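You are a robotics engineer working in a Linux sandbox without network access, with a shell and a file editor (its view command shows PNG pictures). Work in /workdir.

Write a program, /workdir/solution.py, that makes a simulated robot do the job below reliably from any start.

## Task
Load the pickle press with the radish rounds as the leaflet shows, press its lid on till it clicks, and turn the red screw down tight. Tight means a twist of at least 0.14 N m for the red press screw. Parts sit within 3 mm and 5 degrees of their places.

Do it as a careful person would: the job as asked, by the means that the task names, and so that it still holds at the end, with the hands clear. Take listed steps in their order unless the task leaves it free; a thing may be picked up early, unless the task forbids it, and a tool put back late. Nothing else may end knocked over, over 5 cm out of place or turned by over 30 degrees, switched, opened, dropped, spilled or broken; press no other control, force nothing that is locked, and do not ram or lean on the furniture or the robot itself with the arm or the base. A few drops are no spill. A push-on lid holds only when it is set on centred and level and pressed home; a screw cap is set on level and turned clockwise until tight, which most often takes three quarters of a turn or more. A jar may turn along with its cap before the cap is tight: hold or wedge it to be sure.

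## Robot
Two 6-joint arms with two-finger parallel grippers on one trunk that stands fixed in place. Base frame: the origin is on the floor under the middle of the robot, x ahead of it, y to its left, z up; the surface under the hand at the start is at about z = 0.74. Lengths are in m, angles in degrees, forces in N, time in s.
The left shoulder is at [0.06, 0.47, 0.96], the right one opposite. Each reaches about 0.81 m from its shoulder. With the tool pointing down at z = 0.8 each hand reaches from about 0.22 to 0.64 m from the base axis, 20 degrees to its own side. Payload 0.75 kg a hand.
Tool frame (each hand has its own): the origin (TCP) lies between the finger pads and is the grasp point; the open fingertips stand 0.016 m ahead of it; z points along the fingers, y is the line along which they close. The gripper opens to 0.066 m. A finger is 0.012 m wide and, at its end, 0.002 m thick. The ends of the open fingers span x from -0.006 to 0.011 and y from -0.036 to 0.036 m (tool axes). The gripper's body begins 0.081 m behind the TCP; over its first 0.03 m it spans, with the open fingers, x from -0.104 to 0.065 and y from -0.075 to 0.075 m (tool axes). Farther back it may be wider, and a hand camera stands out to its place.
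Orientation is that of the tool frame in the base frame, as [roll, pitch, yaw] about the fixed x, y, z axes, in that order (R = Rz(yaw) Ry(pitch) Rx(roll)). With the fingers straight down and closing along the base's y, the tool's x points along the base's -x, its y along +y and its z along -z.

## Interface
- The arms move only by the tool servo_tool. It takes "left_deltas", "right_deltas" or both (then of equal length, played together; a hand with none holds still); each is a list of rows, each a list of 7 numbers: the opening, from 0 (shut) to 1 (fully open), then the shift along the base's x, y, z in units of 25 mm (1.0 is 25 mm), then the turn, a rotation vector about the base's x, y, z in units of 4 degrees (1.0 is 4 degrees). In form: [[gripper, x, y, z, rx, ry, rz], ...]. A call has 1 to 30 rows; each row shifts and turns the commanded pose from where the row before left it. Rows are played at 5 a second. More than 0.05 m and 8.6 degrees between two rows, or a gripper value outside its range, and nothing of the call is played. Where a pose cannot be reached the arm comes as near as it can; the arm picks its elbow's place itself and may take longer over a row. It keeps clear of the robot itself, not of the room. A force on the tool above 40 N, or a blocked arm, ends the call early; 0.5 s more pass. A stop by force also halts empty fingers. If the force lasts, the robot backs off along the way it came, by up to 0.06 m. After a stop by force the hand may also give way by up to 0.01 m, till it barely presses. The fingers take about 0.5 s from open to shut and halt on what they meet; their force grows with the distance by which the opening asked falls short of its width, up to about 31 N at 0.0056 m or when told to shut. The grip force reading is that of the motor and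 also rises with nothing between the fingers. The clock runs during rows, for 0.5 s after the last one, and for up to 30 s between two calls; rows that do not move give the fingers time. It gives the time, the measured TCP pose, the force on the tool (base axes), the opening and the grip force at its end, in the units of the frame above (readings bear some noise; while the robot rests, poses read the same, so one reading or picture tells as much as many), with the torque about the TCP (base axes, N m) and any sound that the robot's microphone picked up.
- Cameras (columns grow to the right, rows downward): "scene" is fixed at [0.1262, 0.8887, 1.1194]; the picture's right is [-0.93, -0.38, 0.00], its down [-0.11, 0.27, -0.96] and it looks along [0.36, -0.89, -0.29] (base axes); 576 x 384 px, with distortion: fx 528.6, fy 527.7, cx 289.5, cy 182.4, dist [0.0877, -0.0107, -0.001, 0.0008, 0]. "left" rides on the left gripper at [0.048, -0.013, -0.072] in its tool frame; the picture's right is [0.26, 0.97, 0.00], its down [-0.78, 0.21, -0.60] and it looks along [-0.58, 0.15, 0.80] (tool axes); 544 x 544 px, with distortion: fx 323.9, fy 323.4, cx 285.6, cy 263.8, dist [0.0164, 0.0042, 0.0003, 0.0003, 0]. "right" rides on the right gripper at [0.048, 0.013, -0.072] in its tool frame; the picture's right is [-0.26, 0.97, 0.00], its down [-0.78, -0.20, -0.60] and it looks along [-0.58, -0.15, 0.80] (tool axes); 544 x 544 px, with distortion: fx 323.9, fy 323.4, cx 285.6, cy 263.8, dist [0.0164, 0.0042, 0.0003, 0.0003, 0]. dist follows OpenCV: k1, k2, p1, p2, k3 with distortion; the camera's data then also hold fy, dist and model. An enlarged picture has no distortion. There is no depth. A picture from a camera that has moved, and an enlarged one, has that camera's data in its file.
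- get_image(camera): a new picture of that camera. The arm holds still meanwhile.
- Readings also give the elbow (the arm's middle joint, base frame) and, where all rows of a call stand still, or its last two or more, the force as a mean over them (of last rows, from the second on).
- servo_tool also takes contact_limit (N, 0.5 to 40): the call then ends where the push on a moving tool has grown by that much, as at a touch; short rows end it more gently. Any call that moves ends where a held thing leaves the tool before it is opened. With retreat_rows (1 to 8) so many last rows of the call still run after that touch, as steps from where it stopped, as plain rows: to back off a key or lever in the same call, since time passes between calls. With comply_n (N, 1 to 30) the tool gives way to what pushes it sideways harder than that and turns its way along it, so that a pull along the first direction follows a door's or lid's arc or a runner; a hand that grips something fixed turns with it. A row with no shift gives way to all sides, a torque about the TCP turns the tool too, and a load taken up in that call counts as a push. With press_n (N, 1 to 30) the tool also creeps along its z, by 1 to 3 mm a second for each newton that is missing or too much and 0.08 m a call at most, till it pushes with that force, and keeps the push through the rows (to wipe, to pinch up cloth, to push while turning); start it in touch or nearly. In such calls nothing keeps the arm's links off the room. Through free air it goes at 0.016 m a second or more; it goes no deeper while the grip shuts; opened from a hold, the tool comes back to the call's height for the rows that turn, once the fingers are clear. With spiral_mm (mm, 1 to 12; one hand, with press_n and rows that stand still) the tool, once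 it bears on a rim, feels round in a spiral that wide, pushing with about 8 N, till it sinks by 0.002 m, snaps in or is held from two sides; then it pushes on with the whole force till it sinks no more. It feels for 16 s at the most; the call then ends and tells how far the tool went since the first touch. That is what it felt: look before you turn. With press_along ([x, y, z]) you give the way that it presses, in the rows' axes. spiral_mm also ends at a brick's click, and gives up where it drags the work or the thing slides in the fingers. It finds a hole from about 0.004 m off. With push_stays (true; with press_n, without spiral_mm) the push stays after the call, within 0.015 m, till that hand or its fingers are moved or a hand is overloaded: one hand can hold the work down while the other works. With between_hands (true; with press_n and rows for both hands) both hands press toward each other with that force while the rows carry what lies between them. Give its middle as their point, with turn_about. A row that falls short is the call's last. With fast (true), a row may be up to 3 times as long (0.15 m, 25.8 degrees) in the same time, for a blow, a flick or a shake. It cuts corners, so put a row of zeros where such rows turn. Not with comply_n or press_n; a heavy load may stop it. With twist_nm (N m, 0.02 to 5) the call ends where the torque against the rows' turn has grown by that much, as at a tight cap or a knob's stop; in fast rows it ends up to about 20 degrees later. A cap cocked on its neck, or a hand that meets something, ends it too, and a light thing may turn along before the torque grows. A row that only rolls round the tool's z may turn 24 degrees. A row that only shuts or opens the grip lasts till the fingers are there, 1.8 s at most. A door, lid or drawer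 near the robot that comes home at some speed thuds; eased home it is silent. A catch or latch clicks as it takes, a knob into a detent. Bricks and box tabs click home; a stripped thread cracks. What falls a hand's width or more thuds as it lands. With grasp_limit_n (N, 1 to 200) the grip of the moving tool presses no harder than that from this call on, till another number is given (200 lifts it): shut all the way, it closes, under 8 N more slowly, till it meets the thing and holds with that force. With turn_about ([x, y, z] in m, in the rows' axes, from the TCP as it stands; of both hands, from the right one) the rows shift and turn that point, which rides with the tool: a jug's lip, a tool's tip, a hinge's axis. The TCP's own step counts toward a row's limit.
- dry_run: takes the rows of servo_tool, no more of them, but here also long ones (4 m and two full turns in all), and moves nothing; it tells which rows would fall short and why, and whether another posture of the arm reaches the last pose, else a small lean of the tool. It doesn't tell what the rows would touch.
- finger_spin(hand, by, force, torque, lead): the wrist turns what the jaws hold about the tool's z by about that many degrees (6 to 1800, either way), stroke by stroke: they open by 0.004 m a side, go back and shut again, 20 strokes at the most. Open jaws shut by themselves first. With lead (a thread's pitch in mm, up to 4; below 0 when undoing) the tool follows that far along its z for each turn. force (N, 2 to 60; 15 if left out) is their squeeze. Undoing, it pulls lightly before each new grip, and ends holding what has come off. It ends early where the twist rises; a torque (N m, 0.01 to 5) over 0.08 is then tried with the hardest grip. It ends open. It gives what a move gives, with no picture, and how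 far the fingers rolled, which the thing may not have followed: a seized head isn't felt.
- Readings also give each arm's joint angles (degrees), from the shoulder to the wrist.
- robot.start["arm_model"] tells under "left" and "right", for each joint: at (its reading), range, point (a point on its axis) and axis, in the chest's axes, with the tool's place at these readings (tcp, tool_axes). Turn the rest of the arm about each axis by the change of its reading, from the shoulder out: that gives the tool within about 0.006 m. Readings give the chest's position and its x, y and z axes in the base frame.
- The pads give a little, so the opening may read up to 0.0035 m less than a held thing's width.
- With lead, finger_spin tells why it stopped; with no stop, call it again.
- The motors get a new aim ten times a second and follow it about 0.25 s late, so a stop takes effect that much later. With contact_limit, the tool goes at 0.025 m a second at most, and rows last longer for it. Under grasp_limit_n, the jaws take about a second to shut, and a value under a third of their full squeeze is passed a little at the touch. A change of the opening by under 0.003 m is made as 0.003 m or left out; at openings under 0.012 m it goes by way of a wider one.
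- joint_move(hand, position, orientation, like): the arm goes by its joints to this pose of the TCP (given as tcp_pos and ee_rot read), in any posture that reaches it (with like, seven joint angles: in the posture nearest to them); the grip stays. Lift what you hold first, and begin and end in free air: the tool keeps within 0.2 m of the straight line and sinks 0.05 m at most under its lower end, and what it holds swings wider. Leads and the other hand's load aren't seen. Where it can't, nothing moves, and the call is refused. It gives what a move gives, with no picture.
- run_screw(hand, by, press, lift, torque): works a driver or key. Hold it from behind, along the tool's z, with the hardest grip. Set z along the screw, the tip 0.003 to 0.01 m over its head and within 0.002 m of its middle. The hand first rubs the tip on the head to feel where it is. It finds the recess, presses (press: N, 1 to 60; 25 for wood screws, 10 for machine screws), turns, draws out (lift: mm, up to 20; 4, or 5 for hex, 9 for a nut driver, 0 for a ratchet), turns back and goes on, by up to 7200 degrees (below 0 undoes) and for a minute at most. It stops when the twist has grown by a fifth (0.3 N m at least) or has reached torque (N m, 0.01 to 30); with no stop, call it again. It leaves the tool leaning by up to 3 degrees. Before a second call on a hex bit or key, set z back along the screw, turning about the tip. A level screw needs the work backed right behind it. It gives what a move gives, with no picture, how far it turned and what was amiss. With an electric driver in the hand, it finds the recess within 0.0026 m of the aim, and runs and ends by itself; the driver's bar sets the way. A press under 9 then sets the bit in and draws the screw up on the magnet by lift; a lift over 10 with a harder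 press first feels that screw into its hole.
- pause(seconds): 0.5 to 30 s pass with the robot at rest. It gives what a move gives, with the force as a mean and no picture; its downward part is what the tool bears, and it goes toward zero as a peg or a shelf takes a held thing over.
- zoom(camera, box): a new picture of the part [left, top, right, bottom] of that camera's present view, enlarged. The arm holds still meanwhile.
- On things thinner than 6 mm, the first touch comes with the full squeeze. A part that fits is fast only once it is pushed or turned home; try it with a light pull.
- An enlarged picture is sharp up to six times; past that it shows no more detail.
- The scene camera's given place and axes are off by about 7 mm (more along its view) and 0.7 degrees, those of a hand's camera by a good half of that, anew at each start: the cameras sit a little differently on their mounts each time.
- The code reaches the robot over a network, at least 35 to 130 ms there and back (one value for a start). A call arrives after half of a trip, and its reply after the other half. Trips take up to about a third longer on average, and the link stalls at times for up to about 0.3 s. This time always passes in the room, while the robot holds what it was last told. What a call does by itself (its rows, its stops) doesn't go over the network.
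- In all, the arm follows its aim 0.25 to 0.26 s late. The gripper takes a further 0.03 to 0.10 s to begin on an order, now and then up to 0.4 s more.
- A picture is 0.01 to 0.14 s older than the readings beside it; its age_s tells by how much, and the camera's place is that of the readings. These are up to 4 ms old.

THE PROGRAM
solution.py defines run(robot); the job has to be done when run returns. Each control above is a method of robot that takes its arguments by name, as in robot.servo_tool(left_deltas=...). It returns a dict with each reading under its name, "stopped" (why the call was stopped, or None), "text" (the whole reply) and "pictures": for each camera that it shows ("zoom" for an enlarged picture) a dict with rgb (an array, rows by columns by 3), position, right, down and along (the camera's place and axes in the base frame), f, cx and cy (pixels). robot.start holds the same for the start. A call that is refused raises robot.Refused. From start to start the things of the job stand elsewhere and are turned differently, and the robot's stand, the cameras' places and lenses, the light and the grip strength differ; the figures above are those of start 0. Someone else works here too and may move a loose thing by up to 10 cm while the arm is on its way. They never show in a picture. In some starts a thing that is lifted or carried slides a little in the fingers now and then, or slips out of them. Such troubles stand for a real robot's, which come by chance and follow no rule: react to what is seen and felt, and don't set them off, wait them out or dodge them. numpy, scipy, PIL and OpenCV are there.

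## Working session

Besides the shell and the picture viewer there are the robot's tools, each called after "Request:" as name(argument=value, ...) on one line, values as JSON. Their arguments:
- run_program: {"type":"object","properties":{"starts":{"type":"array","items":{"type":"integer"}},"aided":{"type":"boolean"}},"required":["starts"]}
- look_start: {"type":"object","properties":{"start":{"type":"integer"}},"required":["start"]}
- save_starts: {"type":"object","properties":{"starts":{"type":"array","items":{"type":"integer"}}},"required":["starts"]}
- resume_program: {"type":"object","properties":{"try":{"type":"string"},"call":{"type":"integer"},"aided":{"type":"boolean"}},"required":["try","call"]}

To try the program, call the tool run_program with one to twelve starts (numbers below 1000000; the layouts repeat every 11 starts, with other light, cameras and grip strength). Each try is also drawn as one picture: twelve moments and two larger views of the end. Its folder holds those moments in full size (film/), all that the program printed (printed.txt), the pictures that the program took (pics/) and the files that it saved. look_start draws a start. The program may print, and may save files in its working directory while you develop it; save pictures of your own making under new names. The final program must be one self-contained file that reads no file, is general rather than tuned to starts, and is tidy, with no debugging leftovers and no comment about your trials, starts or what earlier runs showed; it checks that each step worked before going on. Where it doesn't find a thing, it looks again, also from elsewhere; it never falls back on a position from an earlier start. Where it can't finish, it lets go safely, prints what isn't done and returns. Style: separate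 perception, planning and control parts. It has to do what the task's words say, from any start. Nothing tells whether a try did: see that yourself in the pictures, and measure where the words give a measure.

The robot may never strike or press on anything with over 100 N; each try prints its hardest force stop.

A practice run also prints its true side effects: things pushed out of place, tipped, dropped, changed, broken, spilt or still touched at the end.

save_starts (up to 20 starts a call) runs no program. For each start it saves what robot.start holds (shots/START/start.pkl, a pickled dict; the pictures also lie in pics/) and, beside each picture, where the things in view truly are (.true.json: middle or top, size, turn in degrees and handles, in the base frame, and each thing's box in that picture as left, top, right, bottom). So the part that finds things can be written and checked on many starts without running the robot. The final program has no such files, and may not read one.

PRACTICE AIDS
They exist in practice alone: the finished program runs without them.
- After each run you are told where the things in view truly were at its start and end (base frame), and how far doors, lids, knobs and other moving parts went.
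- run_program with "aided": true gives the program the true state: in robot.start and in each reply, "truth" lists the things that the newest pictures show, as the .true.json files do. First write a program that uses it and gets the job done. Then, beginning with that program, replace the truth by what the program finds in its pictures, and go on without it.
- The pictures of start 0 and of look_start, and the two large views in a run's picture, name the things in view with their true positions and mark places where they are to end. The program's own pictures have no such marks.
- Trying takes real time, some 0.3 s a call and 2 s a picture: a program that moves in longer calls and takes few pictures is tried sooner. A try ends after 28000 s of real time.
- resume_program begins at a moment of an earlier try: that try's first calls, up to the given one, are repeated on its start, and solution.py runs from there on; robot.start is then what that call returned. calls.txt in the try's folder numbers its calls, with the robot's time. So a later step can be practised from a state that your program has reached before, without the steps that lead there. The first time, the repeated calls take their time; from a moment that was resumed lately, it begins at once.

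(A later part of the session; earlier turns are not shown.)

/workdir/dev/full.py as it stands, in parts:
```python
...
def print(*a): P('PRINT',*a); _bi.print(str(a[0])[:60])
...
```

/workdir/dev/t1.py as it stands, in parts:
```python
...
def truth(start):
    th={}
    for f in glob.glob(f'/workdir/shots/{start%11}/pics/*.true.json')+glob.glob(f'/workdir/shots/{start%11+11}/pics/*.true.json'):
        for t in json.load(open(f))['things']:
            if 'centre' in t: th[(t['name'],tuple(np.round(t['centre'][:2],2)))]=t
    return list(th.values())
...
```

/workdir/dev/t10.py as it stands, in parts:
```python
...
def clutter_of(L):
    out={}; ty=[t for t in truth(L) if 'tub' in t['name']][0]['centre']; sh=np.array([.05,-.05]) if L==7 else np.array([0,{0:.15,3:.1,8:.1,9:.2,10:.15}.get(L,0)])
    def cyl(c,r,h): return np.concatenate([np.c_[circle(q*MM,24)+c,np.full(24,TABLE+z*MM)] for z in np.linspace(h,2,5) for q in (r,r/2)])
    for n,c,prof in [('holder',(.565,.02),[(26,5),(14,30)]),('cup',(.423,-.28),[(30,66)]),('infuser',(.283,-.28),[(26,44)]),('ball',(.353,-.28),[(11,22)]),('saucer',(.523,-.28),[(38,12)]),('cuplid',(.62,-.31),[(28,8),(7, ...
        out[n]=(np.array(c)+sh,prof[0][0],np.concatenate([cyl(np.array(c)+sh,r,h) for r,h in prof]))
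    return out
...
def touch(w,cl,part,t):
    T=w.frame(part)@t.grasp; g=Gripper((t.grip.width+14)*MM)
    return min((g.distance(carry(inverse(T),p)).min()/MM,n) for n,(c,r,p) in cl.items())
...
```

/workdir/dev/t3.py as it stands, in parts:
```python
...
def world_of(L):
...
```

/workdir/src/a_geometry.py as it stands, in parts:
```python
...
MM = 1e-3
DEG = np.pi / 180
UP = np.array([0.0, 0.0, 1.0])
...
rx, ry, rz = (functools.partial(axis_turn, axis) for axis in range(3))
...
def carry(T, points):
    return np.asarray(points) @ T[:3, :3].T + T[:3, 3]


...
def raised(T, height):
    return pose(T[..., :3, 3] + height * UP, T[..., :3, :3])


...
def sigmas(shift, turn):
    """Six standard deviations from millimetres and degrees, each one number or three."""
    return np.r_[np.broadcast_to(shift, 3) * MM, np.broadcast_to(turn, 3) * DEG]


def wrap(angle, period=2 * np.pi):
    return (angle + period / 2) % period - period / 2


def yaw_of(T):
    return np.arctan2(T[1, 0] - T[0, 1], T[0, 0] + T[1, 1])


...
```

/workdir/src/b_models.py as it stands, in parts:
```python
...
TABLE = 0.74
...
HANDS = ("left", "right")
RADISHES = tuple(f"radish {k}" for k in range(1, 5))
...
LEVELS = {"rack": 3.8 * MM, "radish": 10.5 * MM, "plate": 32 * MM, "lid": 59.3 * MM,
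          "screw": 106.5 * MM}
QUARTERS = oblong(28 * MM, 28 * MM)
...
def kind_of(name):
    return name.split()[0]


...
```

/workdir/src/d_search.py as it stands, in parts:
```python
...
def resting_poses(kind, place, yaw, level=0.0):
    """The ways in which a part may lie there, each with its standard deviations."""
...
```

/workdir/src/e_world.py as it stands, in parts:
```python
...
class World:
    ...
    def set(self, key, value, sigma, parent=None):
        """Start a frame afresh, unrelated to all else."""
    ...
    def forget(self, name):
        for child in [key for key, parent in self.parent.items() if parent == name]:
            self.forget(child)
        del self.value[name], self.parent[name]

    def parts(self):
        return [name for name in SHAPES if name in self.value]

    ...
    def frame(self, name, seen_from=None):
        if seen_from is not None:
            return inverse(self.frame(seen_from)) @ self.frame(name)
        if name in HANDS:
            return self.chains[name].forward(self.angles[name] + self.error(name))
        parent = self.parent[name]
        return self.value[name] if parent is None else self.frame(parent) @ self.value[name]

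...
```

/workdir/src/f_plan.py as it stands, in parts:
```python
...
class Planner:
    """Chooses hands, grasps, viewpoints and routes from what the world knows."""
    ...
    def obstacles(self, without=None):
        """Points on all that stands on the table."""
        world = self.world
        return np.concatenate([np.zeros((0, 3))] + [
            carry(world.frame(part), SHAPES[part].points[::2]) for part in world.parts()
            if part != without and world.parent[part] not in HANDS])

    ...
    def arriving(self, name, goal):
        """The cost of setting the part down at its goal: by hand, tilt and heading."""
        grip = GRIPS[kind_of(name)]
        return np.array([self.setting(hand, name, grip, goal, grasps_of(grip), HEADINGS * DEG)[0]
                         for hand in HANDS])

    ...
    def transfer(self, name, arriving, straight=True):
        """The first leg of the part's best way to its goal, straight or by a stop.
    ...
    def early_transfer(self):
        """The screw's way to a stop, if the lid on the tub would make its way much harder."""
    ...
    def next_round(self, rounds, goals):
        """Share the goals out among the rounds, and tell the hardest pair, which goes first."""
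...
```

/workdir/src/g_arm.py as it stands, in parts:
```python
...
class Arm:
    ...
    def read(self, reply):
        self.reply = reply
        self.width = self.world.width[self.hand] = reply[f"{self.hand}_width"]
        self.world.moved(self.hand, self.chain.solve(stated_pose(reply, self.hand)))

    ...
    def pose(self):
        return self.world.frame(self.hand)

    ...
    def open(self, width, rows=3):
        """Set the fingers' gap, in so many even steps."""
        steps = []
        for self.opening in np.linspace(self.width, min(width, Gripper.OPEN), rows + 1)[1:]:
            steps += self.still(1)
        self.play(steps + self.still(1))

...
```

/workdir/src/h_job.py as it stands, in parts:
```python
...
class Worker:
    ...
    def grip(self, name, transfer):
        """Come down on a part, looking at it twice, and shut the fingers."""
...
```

```bash
cd /workdir && export OMP_NUM_THREADS=1; cat dev/t3.py | head -30; cat > tmp/l.py <<'E'
exec(open('/workdir/dev/t10.py').read().split("if __name__=='__main__':\n    part")[0])
for L in range(11):
    cl=clutter_of(L); sh=cl['cup'][0]-[.423,-.28]; T=truth(L); f=lambda n:' '.join('(%d,%d)'%tuple(np.round((np.array(t['centre'][:2])-sh)*1000)) for t in T if n in t['name'])
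    sc=[t for t in T if 'press screw' in t['name']]
    print(L,sh,'tub',f('tub'),'rack',f('rack'),'pl',f('plate'),'lid',f('press lid'),'dish',f('dish'),'R',f('radish round'),'S',f('press screw'),[ (t['yaw'],t['tilt']) for t in sc])
E
python3 tmp/l.py
```

```text
exec(open('/workdir/dev/t1.py').read().split("if __name__")[0])
st=loadlog('runs/006_start0')[0]
def world_of(L):
    w=World(chains_of(st)); k=0
    for h in HANDS: w.width[h]=.066; w.set(camera_of(h),pose([.048,0,-.072]),sigmas(1,1),h)
    seen=set()
    for t in truth(L):
        kind=KIND.get(t['name'])
        if not kind or any(np.linalg.norm(np.array(t['centre'])-c)<.015 for c in seen): continue
        seen.add(tuple(t['centre'])); n=kind
        if kind=='radish': n=RADISHES[k]; k+=1
        R=rz(t['yaw']*DEG)@(rx(np.pi/2) if kind=='screw' else np.eye(3))
        w.set(n,pose(t['centre'],R)@pose([0,0,-{'tub':33,'rack':12.5,'plate':11,'lid':17,'radish':11,'screw':-12.6}[kind]*MM]),sigmas(1,1))
    return w
if __name__=='__main__':
  for L in range(11):
    w=world_of(L); pl=Planner(w); tub=w.frame('tub'); line=f'{L}: '; t0=time.time()
    def d(t): return f'{t.cost:.1f}{t.hand[0]}{np.arccos(-t.grasp[2,2])/DEG:.0f}{"*"*(t.stop is not None)}'
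    def tr(n,g): return d(pl.transfer(n,pl.arriving(n,g)))
    turn=yaw_of(w.frame('rack','tub')); g=tub@pose(LEVELS['rack']*UP,rz(turn-wrap(turn,np.pi/2)))
    line+='rack '+tr('rack',g); pl.vacant.append(w.frame('rack')[:2,3]); w.value['rack']=g
    for n,q in zip(RADISHES,QUARTERS[[0,2,1,3]]):
        g=tub@pose([*q,LEVELS['radish']+.005]); line+=' | '+tr(n,g); w.value[n]=raised(g,-.005)
    for n in ('plate','lid','screw'):
        g=tub@pose(LEVELS[n]*UP+(.01*UP if n=='screw' else 0)); line+=f' | {n} '+tr(n,g); pl.vacant.append(w.frame(n)[:2,3]); w.value[n]=g
    print(line,'%.1fs'%(time.time()-t0))
0 [0.   0.15] tub (442,-68) rack (310,-55) pl (314,72) lid (455,111) dish (350,-218) (576,-127) (408,-200) (580,-198) (395,-175) R (350,-218) (576,-127) (408,-200) (580,-198) S (598,89) [(84.0, 90)]
1 [0. 0.] tub (446,-45) rack (291,-38) pl (290,115) lid (450,113) dish (269,-178) (377,-164) (479,-181) (560,-192) (412,-165) R (269,-178) (377,-164) (479,-181) (560,-192) S (609,-101) [(30.0, 90)]
2 [0. 0.] tub (454,-45) (454,-46) rack (290,-53) pl (303,91) lid (458,105) dish (288,-162) (358,-181) (426,-164) (606,-184) (392,-164) R (288,-162) (358,-181) (426,-164) (606,-184) S (611,-100) [(-22.0, 90)]
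3 [0.  0.1] tub (449,-57) rack (298,-65) pl (304,99) lid (453,93) dish (273,-214) (367,-178) (529,-156) (608,103) (401,-177) R (273,-214) (367,-178) (529,-156) (608,103) S (638,-31) [(-177.0, 90)]
4 [0. 0.] tub (453,-55) rack (314,-51) pl (401,82) lid (593,125) dish (281,-158) (350,-162) (465,-190) (613,-119) (384,-164) R (281,-158) (350,-162) (465,-190) (613,-119) S (622,-210) [(-108.0, 90)]
5 [0. 0.] tub (453,-55) rack (312,-57) pl (297,82) lid (442,88) dish (317,-179) (383,-182) (560,-90) (582,-160) (378,-178) R (317,-179) (383,-182) (560,-90) (582,-160) S (558,-29) [(-121.0, 90)]
6 [0. 0.] tub (440,-47) rack (290,-40) pl (313,108) lid (453,112) dish (300,-215) (354,-146) (614,-54) (606,-171) (390,-177) (614,-55) R (300,-215) (354,-146) (614,-54) (606,-171) (614,-55) S (423,-169) [(-101.0, 90)]
7 [ 0.05 -0.05] tub (440,-50) rack (299,-51) pl (320,94) lid (450,103) dish (302,-170) (371,-175) (626,-167) (508,-170) (405,-178) R (302,-170) (371,-175) (626,-167) (508,-170) S (595,-87) [(-4.0, 90)]
8 [0.  0.1] tub (461,-51) rack (295,-56) pl (313,112) lid (445,114) dish (288,-172) (462,-194) (631,67) (551,-190) (423,-172) R (288,-172) (462,-194) (631,67) (551,-190) S (634,-17) [(-145.0, 90)]
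9 [0.  0.2] tub (454,-51) rack (305,-22) pl (294,115) lid (448,97) dish (308,-151) (382,-203) (626,-54) (602,-148) (401,-168) R (308,-151) (382,-203) (626,-54) (602,-148) S (506,-166) [(161.0, 90)]
10 [0.   0.15] tub (453,-55) rack (303,-46) pl (285,96) lid (454,96) dish (287,-207) (361,-175) (614,-69) (545,-186) (395,-175) R (287,-207) (361,-175) (614,-69) (545,-186) S (595,123) [(59.0, 90)]
```

```bash
cd /workdir && export OMP_NUM_THREADS=1; cat > dev/t11.py <<'E'
# unseen layouts like the known ones: planner feasibility and clearance to the true clutter
exec(open('/workdir/dev/t10.py').read().split("if __name__=='__main__':\n    part")[0])
def layout(seed):
    rng=np.random.default_rng(seed)
    while True:
        L=rng.choice([1,1,1,1,3,3,0,0,9,7]); cl=clutter_of(L); sh=cl['cup'][0]-[.423,-.28]; w=world_of(1); pl=Planner(w)
        for n in list(w.parts()): w.forget(n)
        for n,c in (('tub',(.45,-.052)),('rack',(.3,-.05)),('plate',(.302,.1)),('lid',(.451,.103))):
            w.set(n,pose([*(c+sh+rng.uniform(-1,1,2)*[.011,.007 if n=='tub' else .017]),TABLE],rz(rng.normal()*(2 if n=='tub' else 7)*DEG)),sigmas(1,1))
        ok=True
        for n in rng.permutation([*RADISHES,'screw']):
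            n=str(n); R=.024 if n!='screw' else .036
            for _ in range(300):
                c=rng.uniform([.265,-.215],[.64,.125])+sh
                if all(np.linalg.norm(c-a)>r*MM+R for a,r,_ in cl.values()) and np.linalg.norm(pl.obstacles()[:,:2]-c,axis=1).min()>R+.011 and all(np.abs(w.frame(p)[:2,3]-c).max()>.06 for p in('tub','rack','plate','lid')): break
            else: ok=False
            if n=='screw':
                T=pose([*c,0],rz(rng.uniform(0,7)))@resting_poses('screw',(0,0),0)[0][0]; T[:2,3]+=c-carry(T,[0,0,-.0126])[:2]
            else: T=pose([*c,TABLE])
            if abs(c[1]-sh[1]+.175)<.02 and abs(c[0]-sh[0]-.4)<.13: T=raised(T,.008)
            w.set(n,T,sigmas(1,1)); ok&=min(np.linalg.norm(c-w.chains[h].shoulder[:2]) for h in HANDS)<.705
        if ok: return w,pl,cl,sh
def job(seed):
    w,pl,cl,sh=layout(seed); tub=w.frame('tub'); notes=[]; worst=0
    def check(n,t):
        nonlocal worst
        at='%s(%d,%d)'%(n[:3],*np.round((w.frame(n)[:2,3]-sh)*1000))
        if not np.isfinite(t.cost): notes.append('INF '+at); return False
        gap,m=touch(w,cl,n,t); worst=max(worst,t.cost)
        if gap<1: notes.append('touch %s %s %s %d'%(m,at,t.grip.kind,np.arccos(-(w.frame(n)@t.grasp)[2,2])/DEG))
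        return True
    def bring(n,goal,t=None):
        for _ in range(3):
            t=t or pl.transfer(n,pl.arriving(n,goal))
            if not check(n,t): break
            if kind_of(n) in('rack','plate','lid'): pl.vacant.append(w.frame(n)[:2,3])
            if t.stop is None: break
            w.value[n]=t.stop; t=None
        w.value[n]=goal
    turn=yaw_of(w.frame('rack','tub')); bring('rack',tub@pose(LEVELS['rack']*UP,rz(turn-wrap(turn,np.pi/2))))
    rounds,goals=list(RADISHES),[tub@pose([*q,LEVELS['radish']+.005]) for q in QUARTERS]
    while rounds:
        i,j=pl.next_round(rounds,goals); n=rounds.pop(i); bring(n,goals.pop(j)); w.value[n]=raised(w.value[n],-.005)
    bring('plate',raised(tub,LEVELS['plate'])); t=pl.early_transfer()
    if t and check('screw',t): w.value['screw']=t.stop
    bring('lid',raised(tub,LEVELS['lid'])); bring('screw',raised(tub,LEVELS['screw']))
    return notes,worst,sh
if __name__=='__main__':
    seeds=range(int(sys.argv[1]),int(sys.argv[2])) if sys.argv[1]!='-' else map(int,sys.argv[2:]); res=[]
    for s in seeds:
        notes,worst,sh=job(s); res.append((any('INF' in n for n in notes),any('touch' in n for n in notes),worst))
        if notes: print(s,sh,'%.0f'%worst,notes,flush=True)
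    res=np.array(res); print(len(res),'inf',res[:,0].mean(),'touch',res[:,1].mean(),'worst cost pct',np.percentile(res[:,2],[50,80,90,97]))
E
time timeout 570 python3 dev/t11.py 0 100
```

```text
3 [0.  0.2] 6 ['touch cup rad(375,-214) radish 0']
7 [ 0.05 -0.05] 7 ['touch cup scr(370,-214) screw 45']
8 [0.   0.15] 7 ['touch cup scr(384,-213) screw 35']
10 [0.   0.15] 7 ['touch cup scr(374,-171) screw 45']
19 [0.  0.1] 6 ['INF rad(556,-32)']
21 [0. 0.] 4 ['touch cup scr(381,-213) screw 45']
28 [0.   0.15] 5 ['INF rad(553,-86)']
30 [0. 0.] 7 ['INF rad(544,-43)']
32 [0.  0.1] 9 ['INF rad(548,-85)']
38 [0. 0.] 8 ['touch cup rad(439,-205) radish 0']
39 [0.  0.1] 7 ['touch cup scr(341,-148) screw 45']
44 [0. 0.] 5 ['INF rad(549,-53)']
45 [ 0.05 -0.05] 9 ['INF rad(566,-45)']
48 [0. 0.] 5 ['touch cup rad(379,-208) radish 0']
49 [0. 0.] 5 ['touch cup rad(413,-204) radish 4']
58 [0.  0.1] 10 ['touch cup rad(463,-212) radish 10']
60 [0. 0.] 8 ['touch cup rad(453,-215) radish 4']
66 [ 0.05 -0.05] 9 ['INF rad(590,-46)', 'touch infuser scr(335,-223) screw 45']
73 [0.  0.1] 10 ['INF rad(566,-104)']
75 [0. 0.] 4 ['touch cup rad(460,-210) radish 4']
78 [0. 0.] 6 ['INF rad(541,-45)']
80 [0.   0.15] 6 ['touch infuser scr(269,-222) rim 0']
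84 [0.   0.15] 6 ['touch holder rad(576,-32) radish 20']
89 [0.  0.2] 9 ['touch cup rad(401,-213) radish 10']
90 [0.   0.15] 4 ['touch cup rad(422,-201) radish 24']
92 [0.  0.1] 5 ['touch cup scr(295,-223) screw 45']
93 [0.  0.2] 9 ['touch cup rad(404,-201) radish 0']
95 [0.  0.1] 9 ['INF rad(584,-84)']
98 [0. 0.] 5 ['touch cup scr(398,-194) screw 49']
100 inf 0.1 touch 0.2 worst cost pct [ 6.75  8.89  9.55 11.22]
real	9m14.446s
user	9m1.588s
sys	0m4.860s
```

```bash
cd /workdir; wc -l src/*.py; ls runs | tail -5
```

```text
    33 src/0_head.py
   163 src/a_geometry.py
   185 src/b_models.py
   234 src/c_vision.py
    81 src/d_search.py
   127 src/e_world.py
   194 src/ee_eyes.py
   343 src/f_plan.py
   200 src/g_arm.py
   252 src/h_job.py
   367 src/i_steps.py
  2179 total
045_start192
046_start153
047_start170
048_start153
048_start159
```

```bash
cd /workdir; cat src/f_plan.py
```

```text
# ----------------------------------------------------------------------------
# Planning
# ----------------------------------------------------------------------------
# How a part is taken: the fingertips' lowest height on it and its width there (mm), the
# squeeze (N), the gap that a finger leaves on opening (mm), the hand's tilts on it, and the
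# turn after which it fits its place again (degrees).
Grip = collections.namedtuple("Grip", "kind height width force gap tilts symmetry")
GRIPS = {grip.kind: grip for grip in (
    Grip("rack", 15.5, 3.7, 30, 8, range(-40, 41, 5), 180),
    Grip("radish", 11, 39.3, 12, 1.7, range(-60, 61, 5), 10),
    Grip("underside", 11, 39.3, 12, 4, range(-60, 61, 5), 10),
    Grip("plate", 8.5, 27.7, 25, 4, range(-10, 56, 5), 90),
    Grip("lid", 16, 37.9, 30, 4, range(-10, 56, 5), 90),
    Grip("screw", 7.6, 47.7, 25, 6, range(-70, 71, 5), 60),
    Grip("rim", 7.6, 47.7, 25, 6, (*range(-165, -74, 5), *range(75, 166, 5)), 60),
    Grip("shank", -21, 14, 25, 5, (*range(-145, -69, 5), *range(70, 146, 5)), 60),
    Grip("faces", 7.6, 15.25, 25, 5, (*range(-105, -74, 5), *range(75, 106, 5)), 60))}
HEADINGS = np.arange(0, 360, 10)
STOP_COST = 2.5
ARM_ROOM = 0.11
# Further grips that bring a part to a stop: how far they are askew (degrees), and their cost.
DETOURS = {"radish": [("underside", 0, 0)],
           "screw": [("faces", 0, 0), ("rim", 0, 0), ("shank", 0, 2), ("faces", 12, 2),
                     ("faces", -12, 2), *[(kind, skew, abs(skew) / 5)
                                          for skew in (12, -12, 24, -24)
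                                          for kind in ("screw", "rim")]]}
Transfer = collections.namedtuple("Transfer", "cost hand grip grasp stop")


def grasps_of(grip):
    """The tool's poses in the part's frame, at heading zero and tilted about the closing line."""
    tilts = np.array(grip.tilts) * DEG
    R = ry(np.pi - tilts)
    if grip.kind == "underside":
        return pose(2 * grip.height * MM * UP, ry(np.pi)) @ grasps_of(GRIPS["radish"])
    if grip.kind == "faces":
        R = R @ rz(np.pi / 2)
        return pose(grip.height * MM * UP - R @ (Gripper.TIP + 10 * MM * UP), R)
    if grip.kind in ("screw", "rim", "shank"):
        return pose(grip.height * MM * UP - R @ (Gripper.TIP - 8 * MM * UP), R)
    heights = grip.height + 4 * np.cos(tilts) + 5 * np.abs(np.sin(tilts))
    return pose(heights[:, None] * MM * UP - R @ (Gripper.TIP - 4 * MM * UP), R)


def headings_of(grip):
    """The cost of each heading: the fingers close on the rack's tall rib, and best on lobes."""
    if grip.kind == "rack":
        return np.where(HEADINGS % 180, np.inf, 0.0)
    return 1.5 * (HEADINGS % 60 != 30) * (grip.kind in ("screw", "rim"))


def heading_of(grasp):
    return np.arctan2(-grasp[0, 1], grasp[1, 1])


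def leanings(kind):
    """How a part may be set down, with the cost of each way.

    A radish round may land on one edge, so that the fingers lean away from the tub's wall.
    Its middle then swings about 3 mm toward the wall as it falls flat.
    """
    leans = np.array([0, 13, -13, 16, -16, 19, -19, 22, -22] if kind == "radish" else [0]) * DEG
    middles = np.c_[0 * leans, -3 * np.sign(leans), 19 * np.abs(np.sin(leans)) + 12 * np.cos(leans)]
    return pose(middles * MM, rx(leans)) @ pose(-12 * MM * UP), (leans / (14 * DEG)) ** 2


def path_between(chain, start, end, step=25 * MM, turn=6 * DEG):
    """Joint angles, row by row, that take the tool along a straight line and ease off."""
    first, last = chain.forward(start), chain.forward(end)
    count = max(np.linalg.norm((last - first)[:3, 3]) / step, np.abs(end - start).max() / turn,
                np.linalg.norm(offset(last, first)[3:]) / turn)
    count = int(np.ceil(1.25 * count + 1e-6))
    shares = np.arange(1, count + 1) / count
    path = []
    for share in shares - 0.25 * np.sin(2 * np.pi * shares) / (2 * np.pi):
        q = start + share * (end - start)
        straight = chain.solve(pose((first + share * (last - first))[:3, 3],
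                                    chain.forward(q)[:3, :3]))
        path.append(straight if chain.allows(straight) and np.abs(straight - q).max() < 0.6 else q)
    return path


class Planner:
    """Chooses hands, grasps, viewpoints and routes from what the world knows."""

    def __init__(self, world):
        self.world = world
        self.vacant, self.blocked = [], []

    def obstacles(self, without=None):
        """Points on all that stands on the table."""
        world = self.world
        return np.concatenate([np.zeros((0, 3))] + [
            carry(world.frame(part), SHAPES[part].points[::2]) for part in world.parts()
            if part != without and world.parent[part] not in HANDS])

    def clearance(self, tools, width, without):
        """How near the gripper comes to anything at each of these poses."""
        edge = np.linspace([LEDGE[0], -0.5, LEDGE[1]], [LEDGE[0], 0.5, LEDGE[1]], 100)
        gripper, points = Gripper(width), np.r_[self.obstacles(without), edge]
        on_ledge = gripper.hull @ tools[:, ::2, :3].transpose(0, 2, 1) + tools[:, None, ::2, 3]
        over_tub = inverse(self.world.frame("tub")) @ tools
        hull = gripper.hull @ over_tub[:, :3, :3].transpose(0, 2, 1) + over_tub[:, None, :3, 3]
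        walls = np.maximum(INSIDE - np.abs(hull[..., :2]).max(-1), hull[..., 2] - RIM).min(1)
        walls[np.abs(over_tub[:, :2, 3]).max(1) > INSIDE] = np.inf
        room = np.min([walls, hull[..., 2].min(1) + 2 * MM, (on_ledge - LEDGE).max(2).min(1)], 0)
        away = np.linalg.norm((points - tools[:, :3, 3].mean(0))[:, :2], axis=1)
        points = points[away < np.minimum(0.07 + 3 * (points[:, 2] - TABLE), 0.22)]
        open_ones = np.flatnonzero(room > 0)
        for few in np.array_split(open_ones, 1 + len(open_ones) // 20):
            local = (points - tools[few, None, :3, 3]) @ tools[few, :3, :3]
            room[few] = np.minimum(room[few], gripper.distance(local).min(1, initial=1))
        return room

    def strain(self, hand, tools):
        """What it costs the arm to hold these poses; infinite where it can't."""
        chain = self.world.chains[hand]
        q = chain.solve(tools)
        excess = [(32 * DEG + chain.SHIFT - q[..., 2]) / (14 * DEG),
                  (np.abs(q[..., 3]) - 50 * DEG) / (60 * DEG), (40 * DEG - q[..., 4]) / (15 * DEG),
                  (q[..., 4] - 100 * DEG) / (15 * DEG), (np.abs(q[..., 5]) - 70 * DEG) / (70 * DEG),
                  np.arccos(np.clip(-tools[..., 2, 2], -1, 1)) / (35 * DEG)]
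        return np.where(chain.allows(q), (np.maximum(excess, 0) ** 2).sum(0), np.inf)

    def cost(self, hand, tools, width, without):
        """The cost of coming down to these poses with the gripper that wide."""
        cost = (self.strain(hand, tools) + self.strain(hand, raised(tools, 0.08))) / 2
        valid = np.isfinite(cost)
        if valid.any():
            room = self.clearance(tools[valid], width, without)
            cost[valid] += np.where(room > 1.5 * MM, np.maximum(9 - room / MM, 0) ** 2 / 9, np.inf)
        return cost

    def taking(self, name, grip, place):
        """The cost of gripping the part at that place: by hand, tilt and heading.

        Grips like those that have failed before cost more.
        """
        allowed = np.isfinite(headings_of(grip))
        tools = place @ pose(rotation=rz(HEADINGS[allowed] * DEG)) @ grasps_of(grip)[:, None]
        cost = np.full((len(HANDS), len(grip.tilts), len(HEADINGS)), np.inf)
        tried = sum((np.abs(tools - T)[..., :3, 3].max(-1) < 20 * MM)
                    & (np.abs(tools - T).max((-2, -1)) < 0.5) for T in self.blocked)
        cost[..., allowed] = [self.cost(hand, tools, (grip.width + 14) * MM, name) + 6 * tried
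                              for hand in HANDS]
        return cost + headings_of(grip)

    def setting(self, hand, name, grip, goal, grasps, headings):
        """The cost of setting it down at the goal, by grasp and heading, and the tool's poses."""
        leans, extra = leanings(grip.kind)
        tools = goal @ pose(rotation=rz(headings))[:, None] @ leans @ grasps[:, None, None]
        cost = self.cost(hand, tools, (grip.width + 2 * grip.gap) * MM, name) + extra
        best = cost.argmin(-1)[..., None, None, None]
        return cost.min(-1), np.take_along_axis(tools, best, 2)[:, :, 0]

    def arriving(self, name, goal):
        """The cost of setting the part down at its goal: by hand, tilt and heading."""
        grip = GRIPS[kind_of(name)]
        return np.array([self.setting(hand, name, grip, goal, grasps_of(grip), HEADINGS * DEG)[0]
                         for hand in HANDS])

    def stops(self, name):
        """The poses in which a part can be put down on the way: where others have been taken."""
        places = [place for place in self.vacant if np.linalg.norm(
            self.obstacles(name)[:, :2] - place, axis=1).min(initial=1) > 45 * MM]
        places = places or self.vacant
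        if name == "screw":
            return [T for place in places for T, _ in resting_poses(name, place, 0.0)]
        stops = [pose([*place, TABLE], rz(yaw_of(self.world.frame("tub")))) for place in places]
        if name in RADISHES and self.world.upset(name):
            stops += [T for place in places for T, _ in resting_poses("upset radish", place, 0.0)
                      if T[2, 2] > -0.5]
        return stops

    def transfer(self, name, arriving, straight=True):
        """The first leg of the part's best way to its goal, straight or by a stop.

        A screw that lies awkwardly may be gripped askew to get it to the stop.
        """
        def leg(grip, first, second, stop=None):
            period = grip.symmetry // 10
            second = second.reshape(*second.shape[:2], -1, period).min(2)
            total = first + np.tile(second, len(HEADINGS) // period)
            hand, tilt, heading = np.unravel_index(total.argmin(), total.shape)
            grasp = pose(rotation=rz(HEADINGS[heading] * DEG)) @ grasps_of(grip)[tilt]
            return Transfer(total.min(), HANDS[hand], grip, grasp, stop)

        @functools.lru_cache(None)
        def at_stop(index, grip):
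            return self.taking(name, grip, stops[index])

        place, last, stops = self.world.frame(name), GRIPS[kind_of(name)], self.stops(name)
        best = leg(last, self.taking(name, last, place) + (0 if straight else np.inf), arriving)
        for kind, skew, extra in [(last.kind, 0, 0)] + DETOURS.get(last.kind, []):
            grip, extra = GRIPS[kind], STOP_COST + extra
            if extra > best.cost:
                continue
            skewed = KNOB @ pose(rotation=rot(skew * DEG * place[2, :3])) @ inverse(KNOB)
            taking = self.taking(name, grip, place @ skewed)
            for index, stop in enumerate(stops if extra + taking.min() < best.cost else []):
                rest = extra + min(leg(last, at_stop(index, last), arriving).cost, 20)
                rest += 0.7 * (name == "screw" and stop[2, 2] < 0.1)
                if rest + taking.min() < best.cost:
                    first = leg(grip, taking, at_stop(index, grip), stop @ inverse(skewed))
                    if first.cost + rest < best.cost:
                        best = first._replace(cost=first.cost + rest, grasp=skewed @ first.grasp)
        return best

    def early_transfer(self):
        """The screw's way to a stop, if the lid on the tub would make its way much harder."""
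        world, lid = self.world, self.world.value["lid"]
        world.value["lid"] = raised(world.frame("tub"), LEVELS["lid"])
        arriving = self.arriving("screw", raised(world.frame("tub"), LEVELS["screw"]))
        later = self.transfer("screw", arriving)
        world.value["lid"] = lid
        now = self.transfer("screw", arriving, straight=False)
        return now if now.cost + 1.5 < later.cost else None

    def seat(self, hand, name, grip, goal):
        """The cost and the part's pose at the goal, for the way it really sits in the hand."""
        grasp = self.world.frame(hand, name)
        heading = heading_of(grasp)
        cost, tools = self.setting(hand, name, grip, goal,
                                   (pose(rotation=rz(-heading)) @ grasp)[None],
                                   heading + np.arange(0, 360, grip.symmetry) * DEG)
        return cost.min(), tools[0, cost.argmin()] @ inverse(grasp)

    def rest(self, hand, name, grip, stop):
        """The pose in which to put the held part down: at that stop, unless it sits badly."""
        options = [] if stop is None else [self.seat(hand, name, grip, stop)]
        if not options or options[0][0] > 7:
            for T in self.stops(name):
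                cost, seat = self.seat(hand, name, grip, T)
                options.append((cost + 2 + 5 * (T[2, 2] < -0.5), seat))
        return min(options, key=lambda option: option[0])[1]

    def next_round(self, rounds, goals):
        """Share the goals out among the rounds, and tell the hardest pair, which goes first."""
        arriving = [self.arriving(rounds[0], goal) for goal in goals]
        costs = np.minimum([[self.transfer(name, a).cost for a in arriving] for name in rounds], 99)
        rows = range(len(rounds))
        best = min(itertools.permutations(rows), key=lambda order: costs[rows, order].sum())
        index = int(costs[rows, best].argmax())
        return index, best[index]

    def knob_grasp(self, hand):
        """The grip from above on two of the knob's lobes that leaves the wrist a long stroke."""
        screw = self.world.frame("screw")
        middle = carry(screw, 11 * MM * UP)
        bearing, roll = self.world.chains[hand].bearing(middle), -130 * DEG
        heading = heading_of(inverse(screw) @ tool_pose(middle, bearing, 0.0, roll))
        return tool_pose(middle, bearing, 0.0, roll + wrap(heading - 30 * DEG, 60 * DEG))

    def turning_hand(self):
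        """The hand that stands best upright over the screw."""
        costs = {hand: self.strain(hand, self.knob_grasp(hand) @ pose(rotation=rz(130 * DEG)))
                 for hand in HANDS}
        return min(costs, key=costs.get) if np.isfinite(min(costs.values())) else None

    def pointing(self, point, width, without):
        """The hand and the pose that best put the fingertips on a point."""
        options = []
        for hand in HANDS:
            chain = self.world.chains[hand]
            tilts = [(0, 0), *circle(7 * DEG, 8), *circle(14 * DEG, 8), *circle(21 * DEG, 8)]
            tools = np.array([
                pose(point, rot([*tilt, 0])) @ tool_pose((0, 0, 0), chain.bearing(point), 0, roll)
                for tilt in tilts for roll in np.arange(-90, 91, 15) * DEG]) @ pose(-Gripper.TIP)
            cost = (self.cost(hand, tools, width, without) + 0.01 * np.abs(chain.solve(tools)[:, 5])
                    + (tools[:, 2, 1] / 0.07) ** 2)
            options.append((cost.min(), hand, tools[cost.argmin()]))
        cost, hand, tool = min(options, key=lambda option: option[0])
        if not np.isfinite(cost):
            raise Unfinished(f"no hand can press on the {without}")
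        return hand, tool

    def viewpoint(self, hand, point, distance, slant, swing=0.0):
        """A pose from which the camera sees the point between the open fingers."""
        eye = self.world.value[camera_of(hand)][:3, 3]
        sight = unit([14 * MM, 0, 0] - eye)
        bearing = self.world.chains[hand].bearing(point) + swing
        tilts = slant - np.arccos(sight[2]) + np.arange(0, 50, 5) * DEG
        R = rz(bearing) @ ry(np.pi - tilts)
        tools = pose(point - R @ (eye + distance * sight), R)
        return tools[(self.strain(hand, tools) + 0.15 * np.arange(len(tools))).argmin()]

    def load(self, hand):
        """Points on the gripper and on what it holds, in the tool frame."""
        points, name = Gripper(self.world.width[hand]).hull, self.world.held(hand)
        if name is None:
            return points
        return np.r_[points, carry(self.world.frame(name, hand), SHAPES[name].points[::8])]

    def route(self, hand, start, target):
        """Joint angles that go up, over all that stands in the way, and down to the target."""
        chain, load, obstacles = self.world.chains[hand], self.load(hand), self.obstacles()
        first, end = chain.forward(start), chain.solve(target)
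        swept = np.concatenate([carry(chain.forward(q), load)
                                for q in [start] + path_between(chain, start, end)])
        below = swept[:, 2] - np.repeat([first[2, 3]] + [
            chain.forward(q)[2, 3] for q in path_between(chain, start, end)], len(load))
        near = cKDTree(swept[:, :2]).query(obstacles[:, :2])[0] < 0.04
        level = obstacles[near, 2].max(initial=TABLE + 0.066) + 0.016 - below.min()
        corners = [start] + [chain.solve(raised(T, level - T[2, 3]))
                             for T in (first, target) if T[2, 3] < level] + [end]
        return [q for a, b in zip(corners, corners[1:]) for q in path_between(chain, a, b)] or [end]

    def gap(self, hand, path):
        """How near the path takes this arm to the other one."""
        def skeleton(side, q):
            T = self.world.chains[side].forward(q)
            return np.r_[carry(T, self.load(side)), self.world.chains[side].forearm(q)]

        far = other(hand)
        tree = cKDTree(skeleton(far, self.world.angles[far] + self.world.error(far)))
        return min(tree.query(skeleton(hand, q))[0].min() for q in path)

    def lookout(self, hand, point):
        """A viewpoint on the other hand's work that leaves it room."""
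        posts = np.array([self.viewpoint(hand, point, distance, 48 * DEG, swing * DEG)
                          for distance in (0.37, 0.45) for swing in (0, 25, -25, 50, -50)])
        gaps = np.array([self.gap(hand, [q]) for q in self.world.chains[hand].solve(posts)])
        return posts[(self.strain(hand, posts) + 0.7 * np.arange(len(posts))
                      + (np.maximum(ARM_ROOM - gaps, 0) / 0.015) ** 2).argmin()]


def funnel(seat, tub, bearing, tilt, against):
    """Poses that take a square part into the tub's mouth, its near corner first.

    The low corner goes in well clear of the walls and is then drawn against
    them, so that they line the part up before it is levelled.
    """
    corners = oblong(1, 1) @ tub[:3, :2].T
    ahead = corners[(corners @ rz(bearing)[:, 0]).argmax()]
    rim = tub[2, 3] + RIM

    def at(shift, height, share):
        return pose(np.r_[seat[:2, 3], rim + height] + shift * ahead,
                    rot(share * tilt * unit(np.cross(ahead, UP))) @ seat[:3, :3])

    dip, aside = 75 * MM * np.sin(tilt), 3 * MM
    return [at(aside, dip + 8 * MM, 1), at(aside, 1.5 * MM, 1), at(against, 1.5 * MM, 1),
            at(against, -0.6 * dip, 0.5), at(against / 3, -1.2 * dip, 0), raised(seat, -0.5 * MM)]
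```

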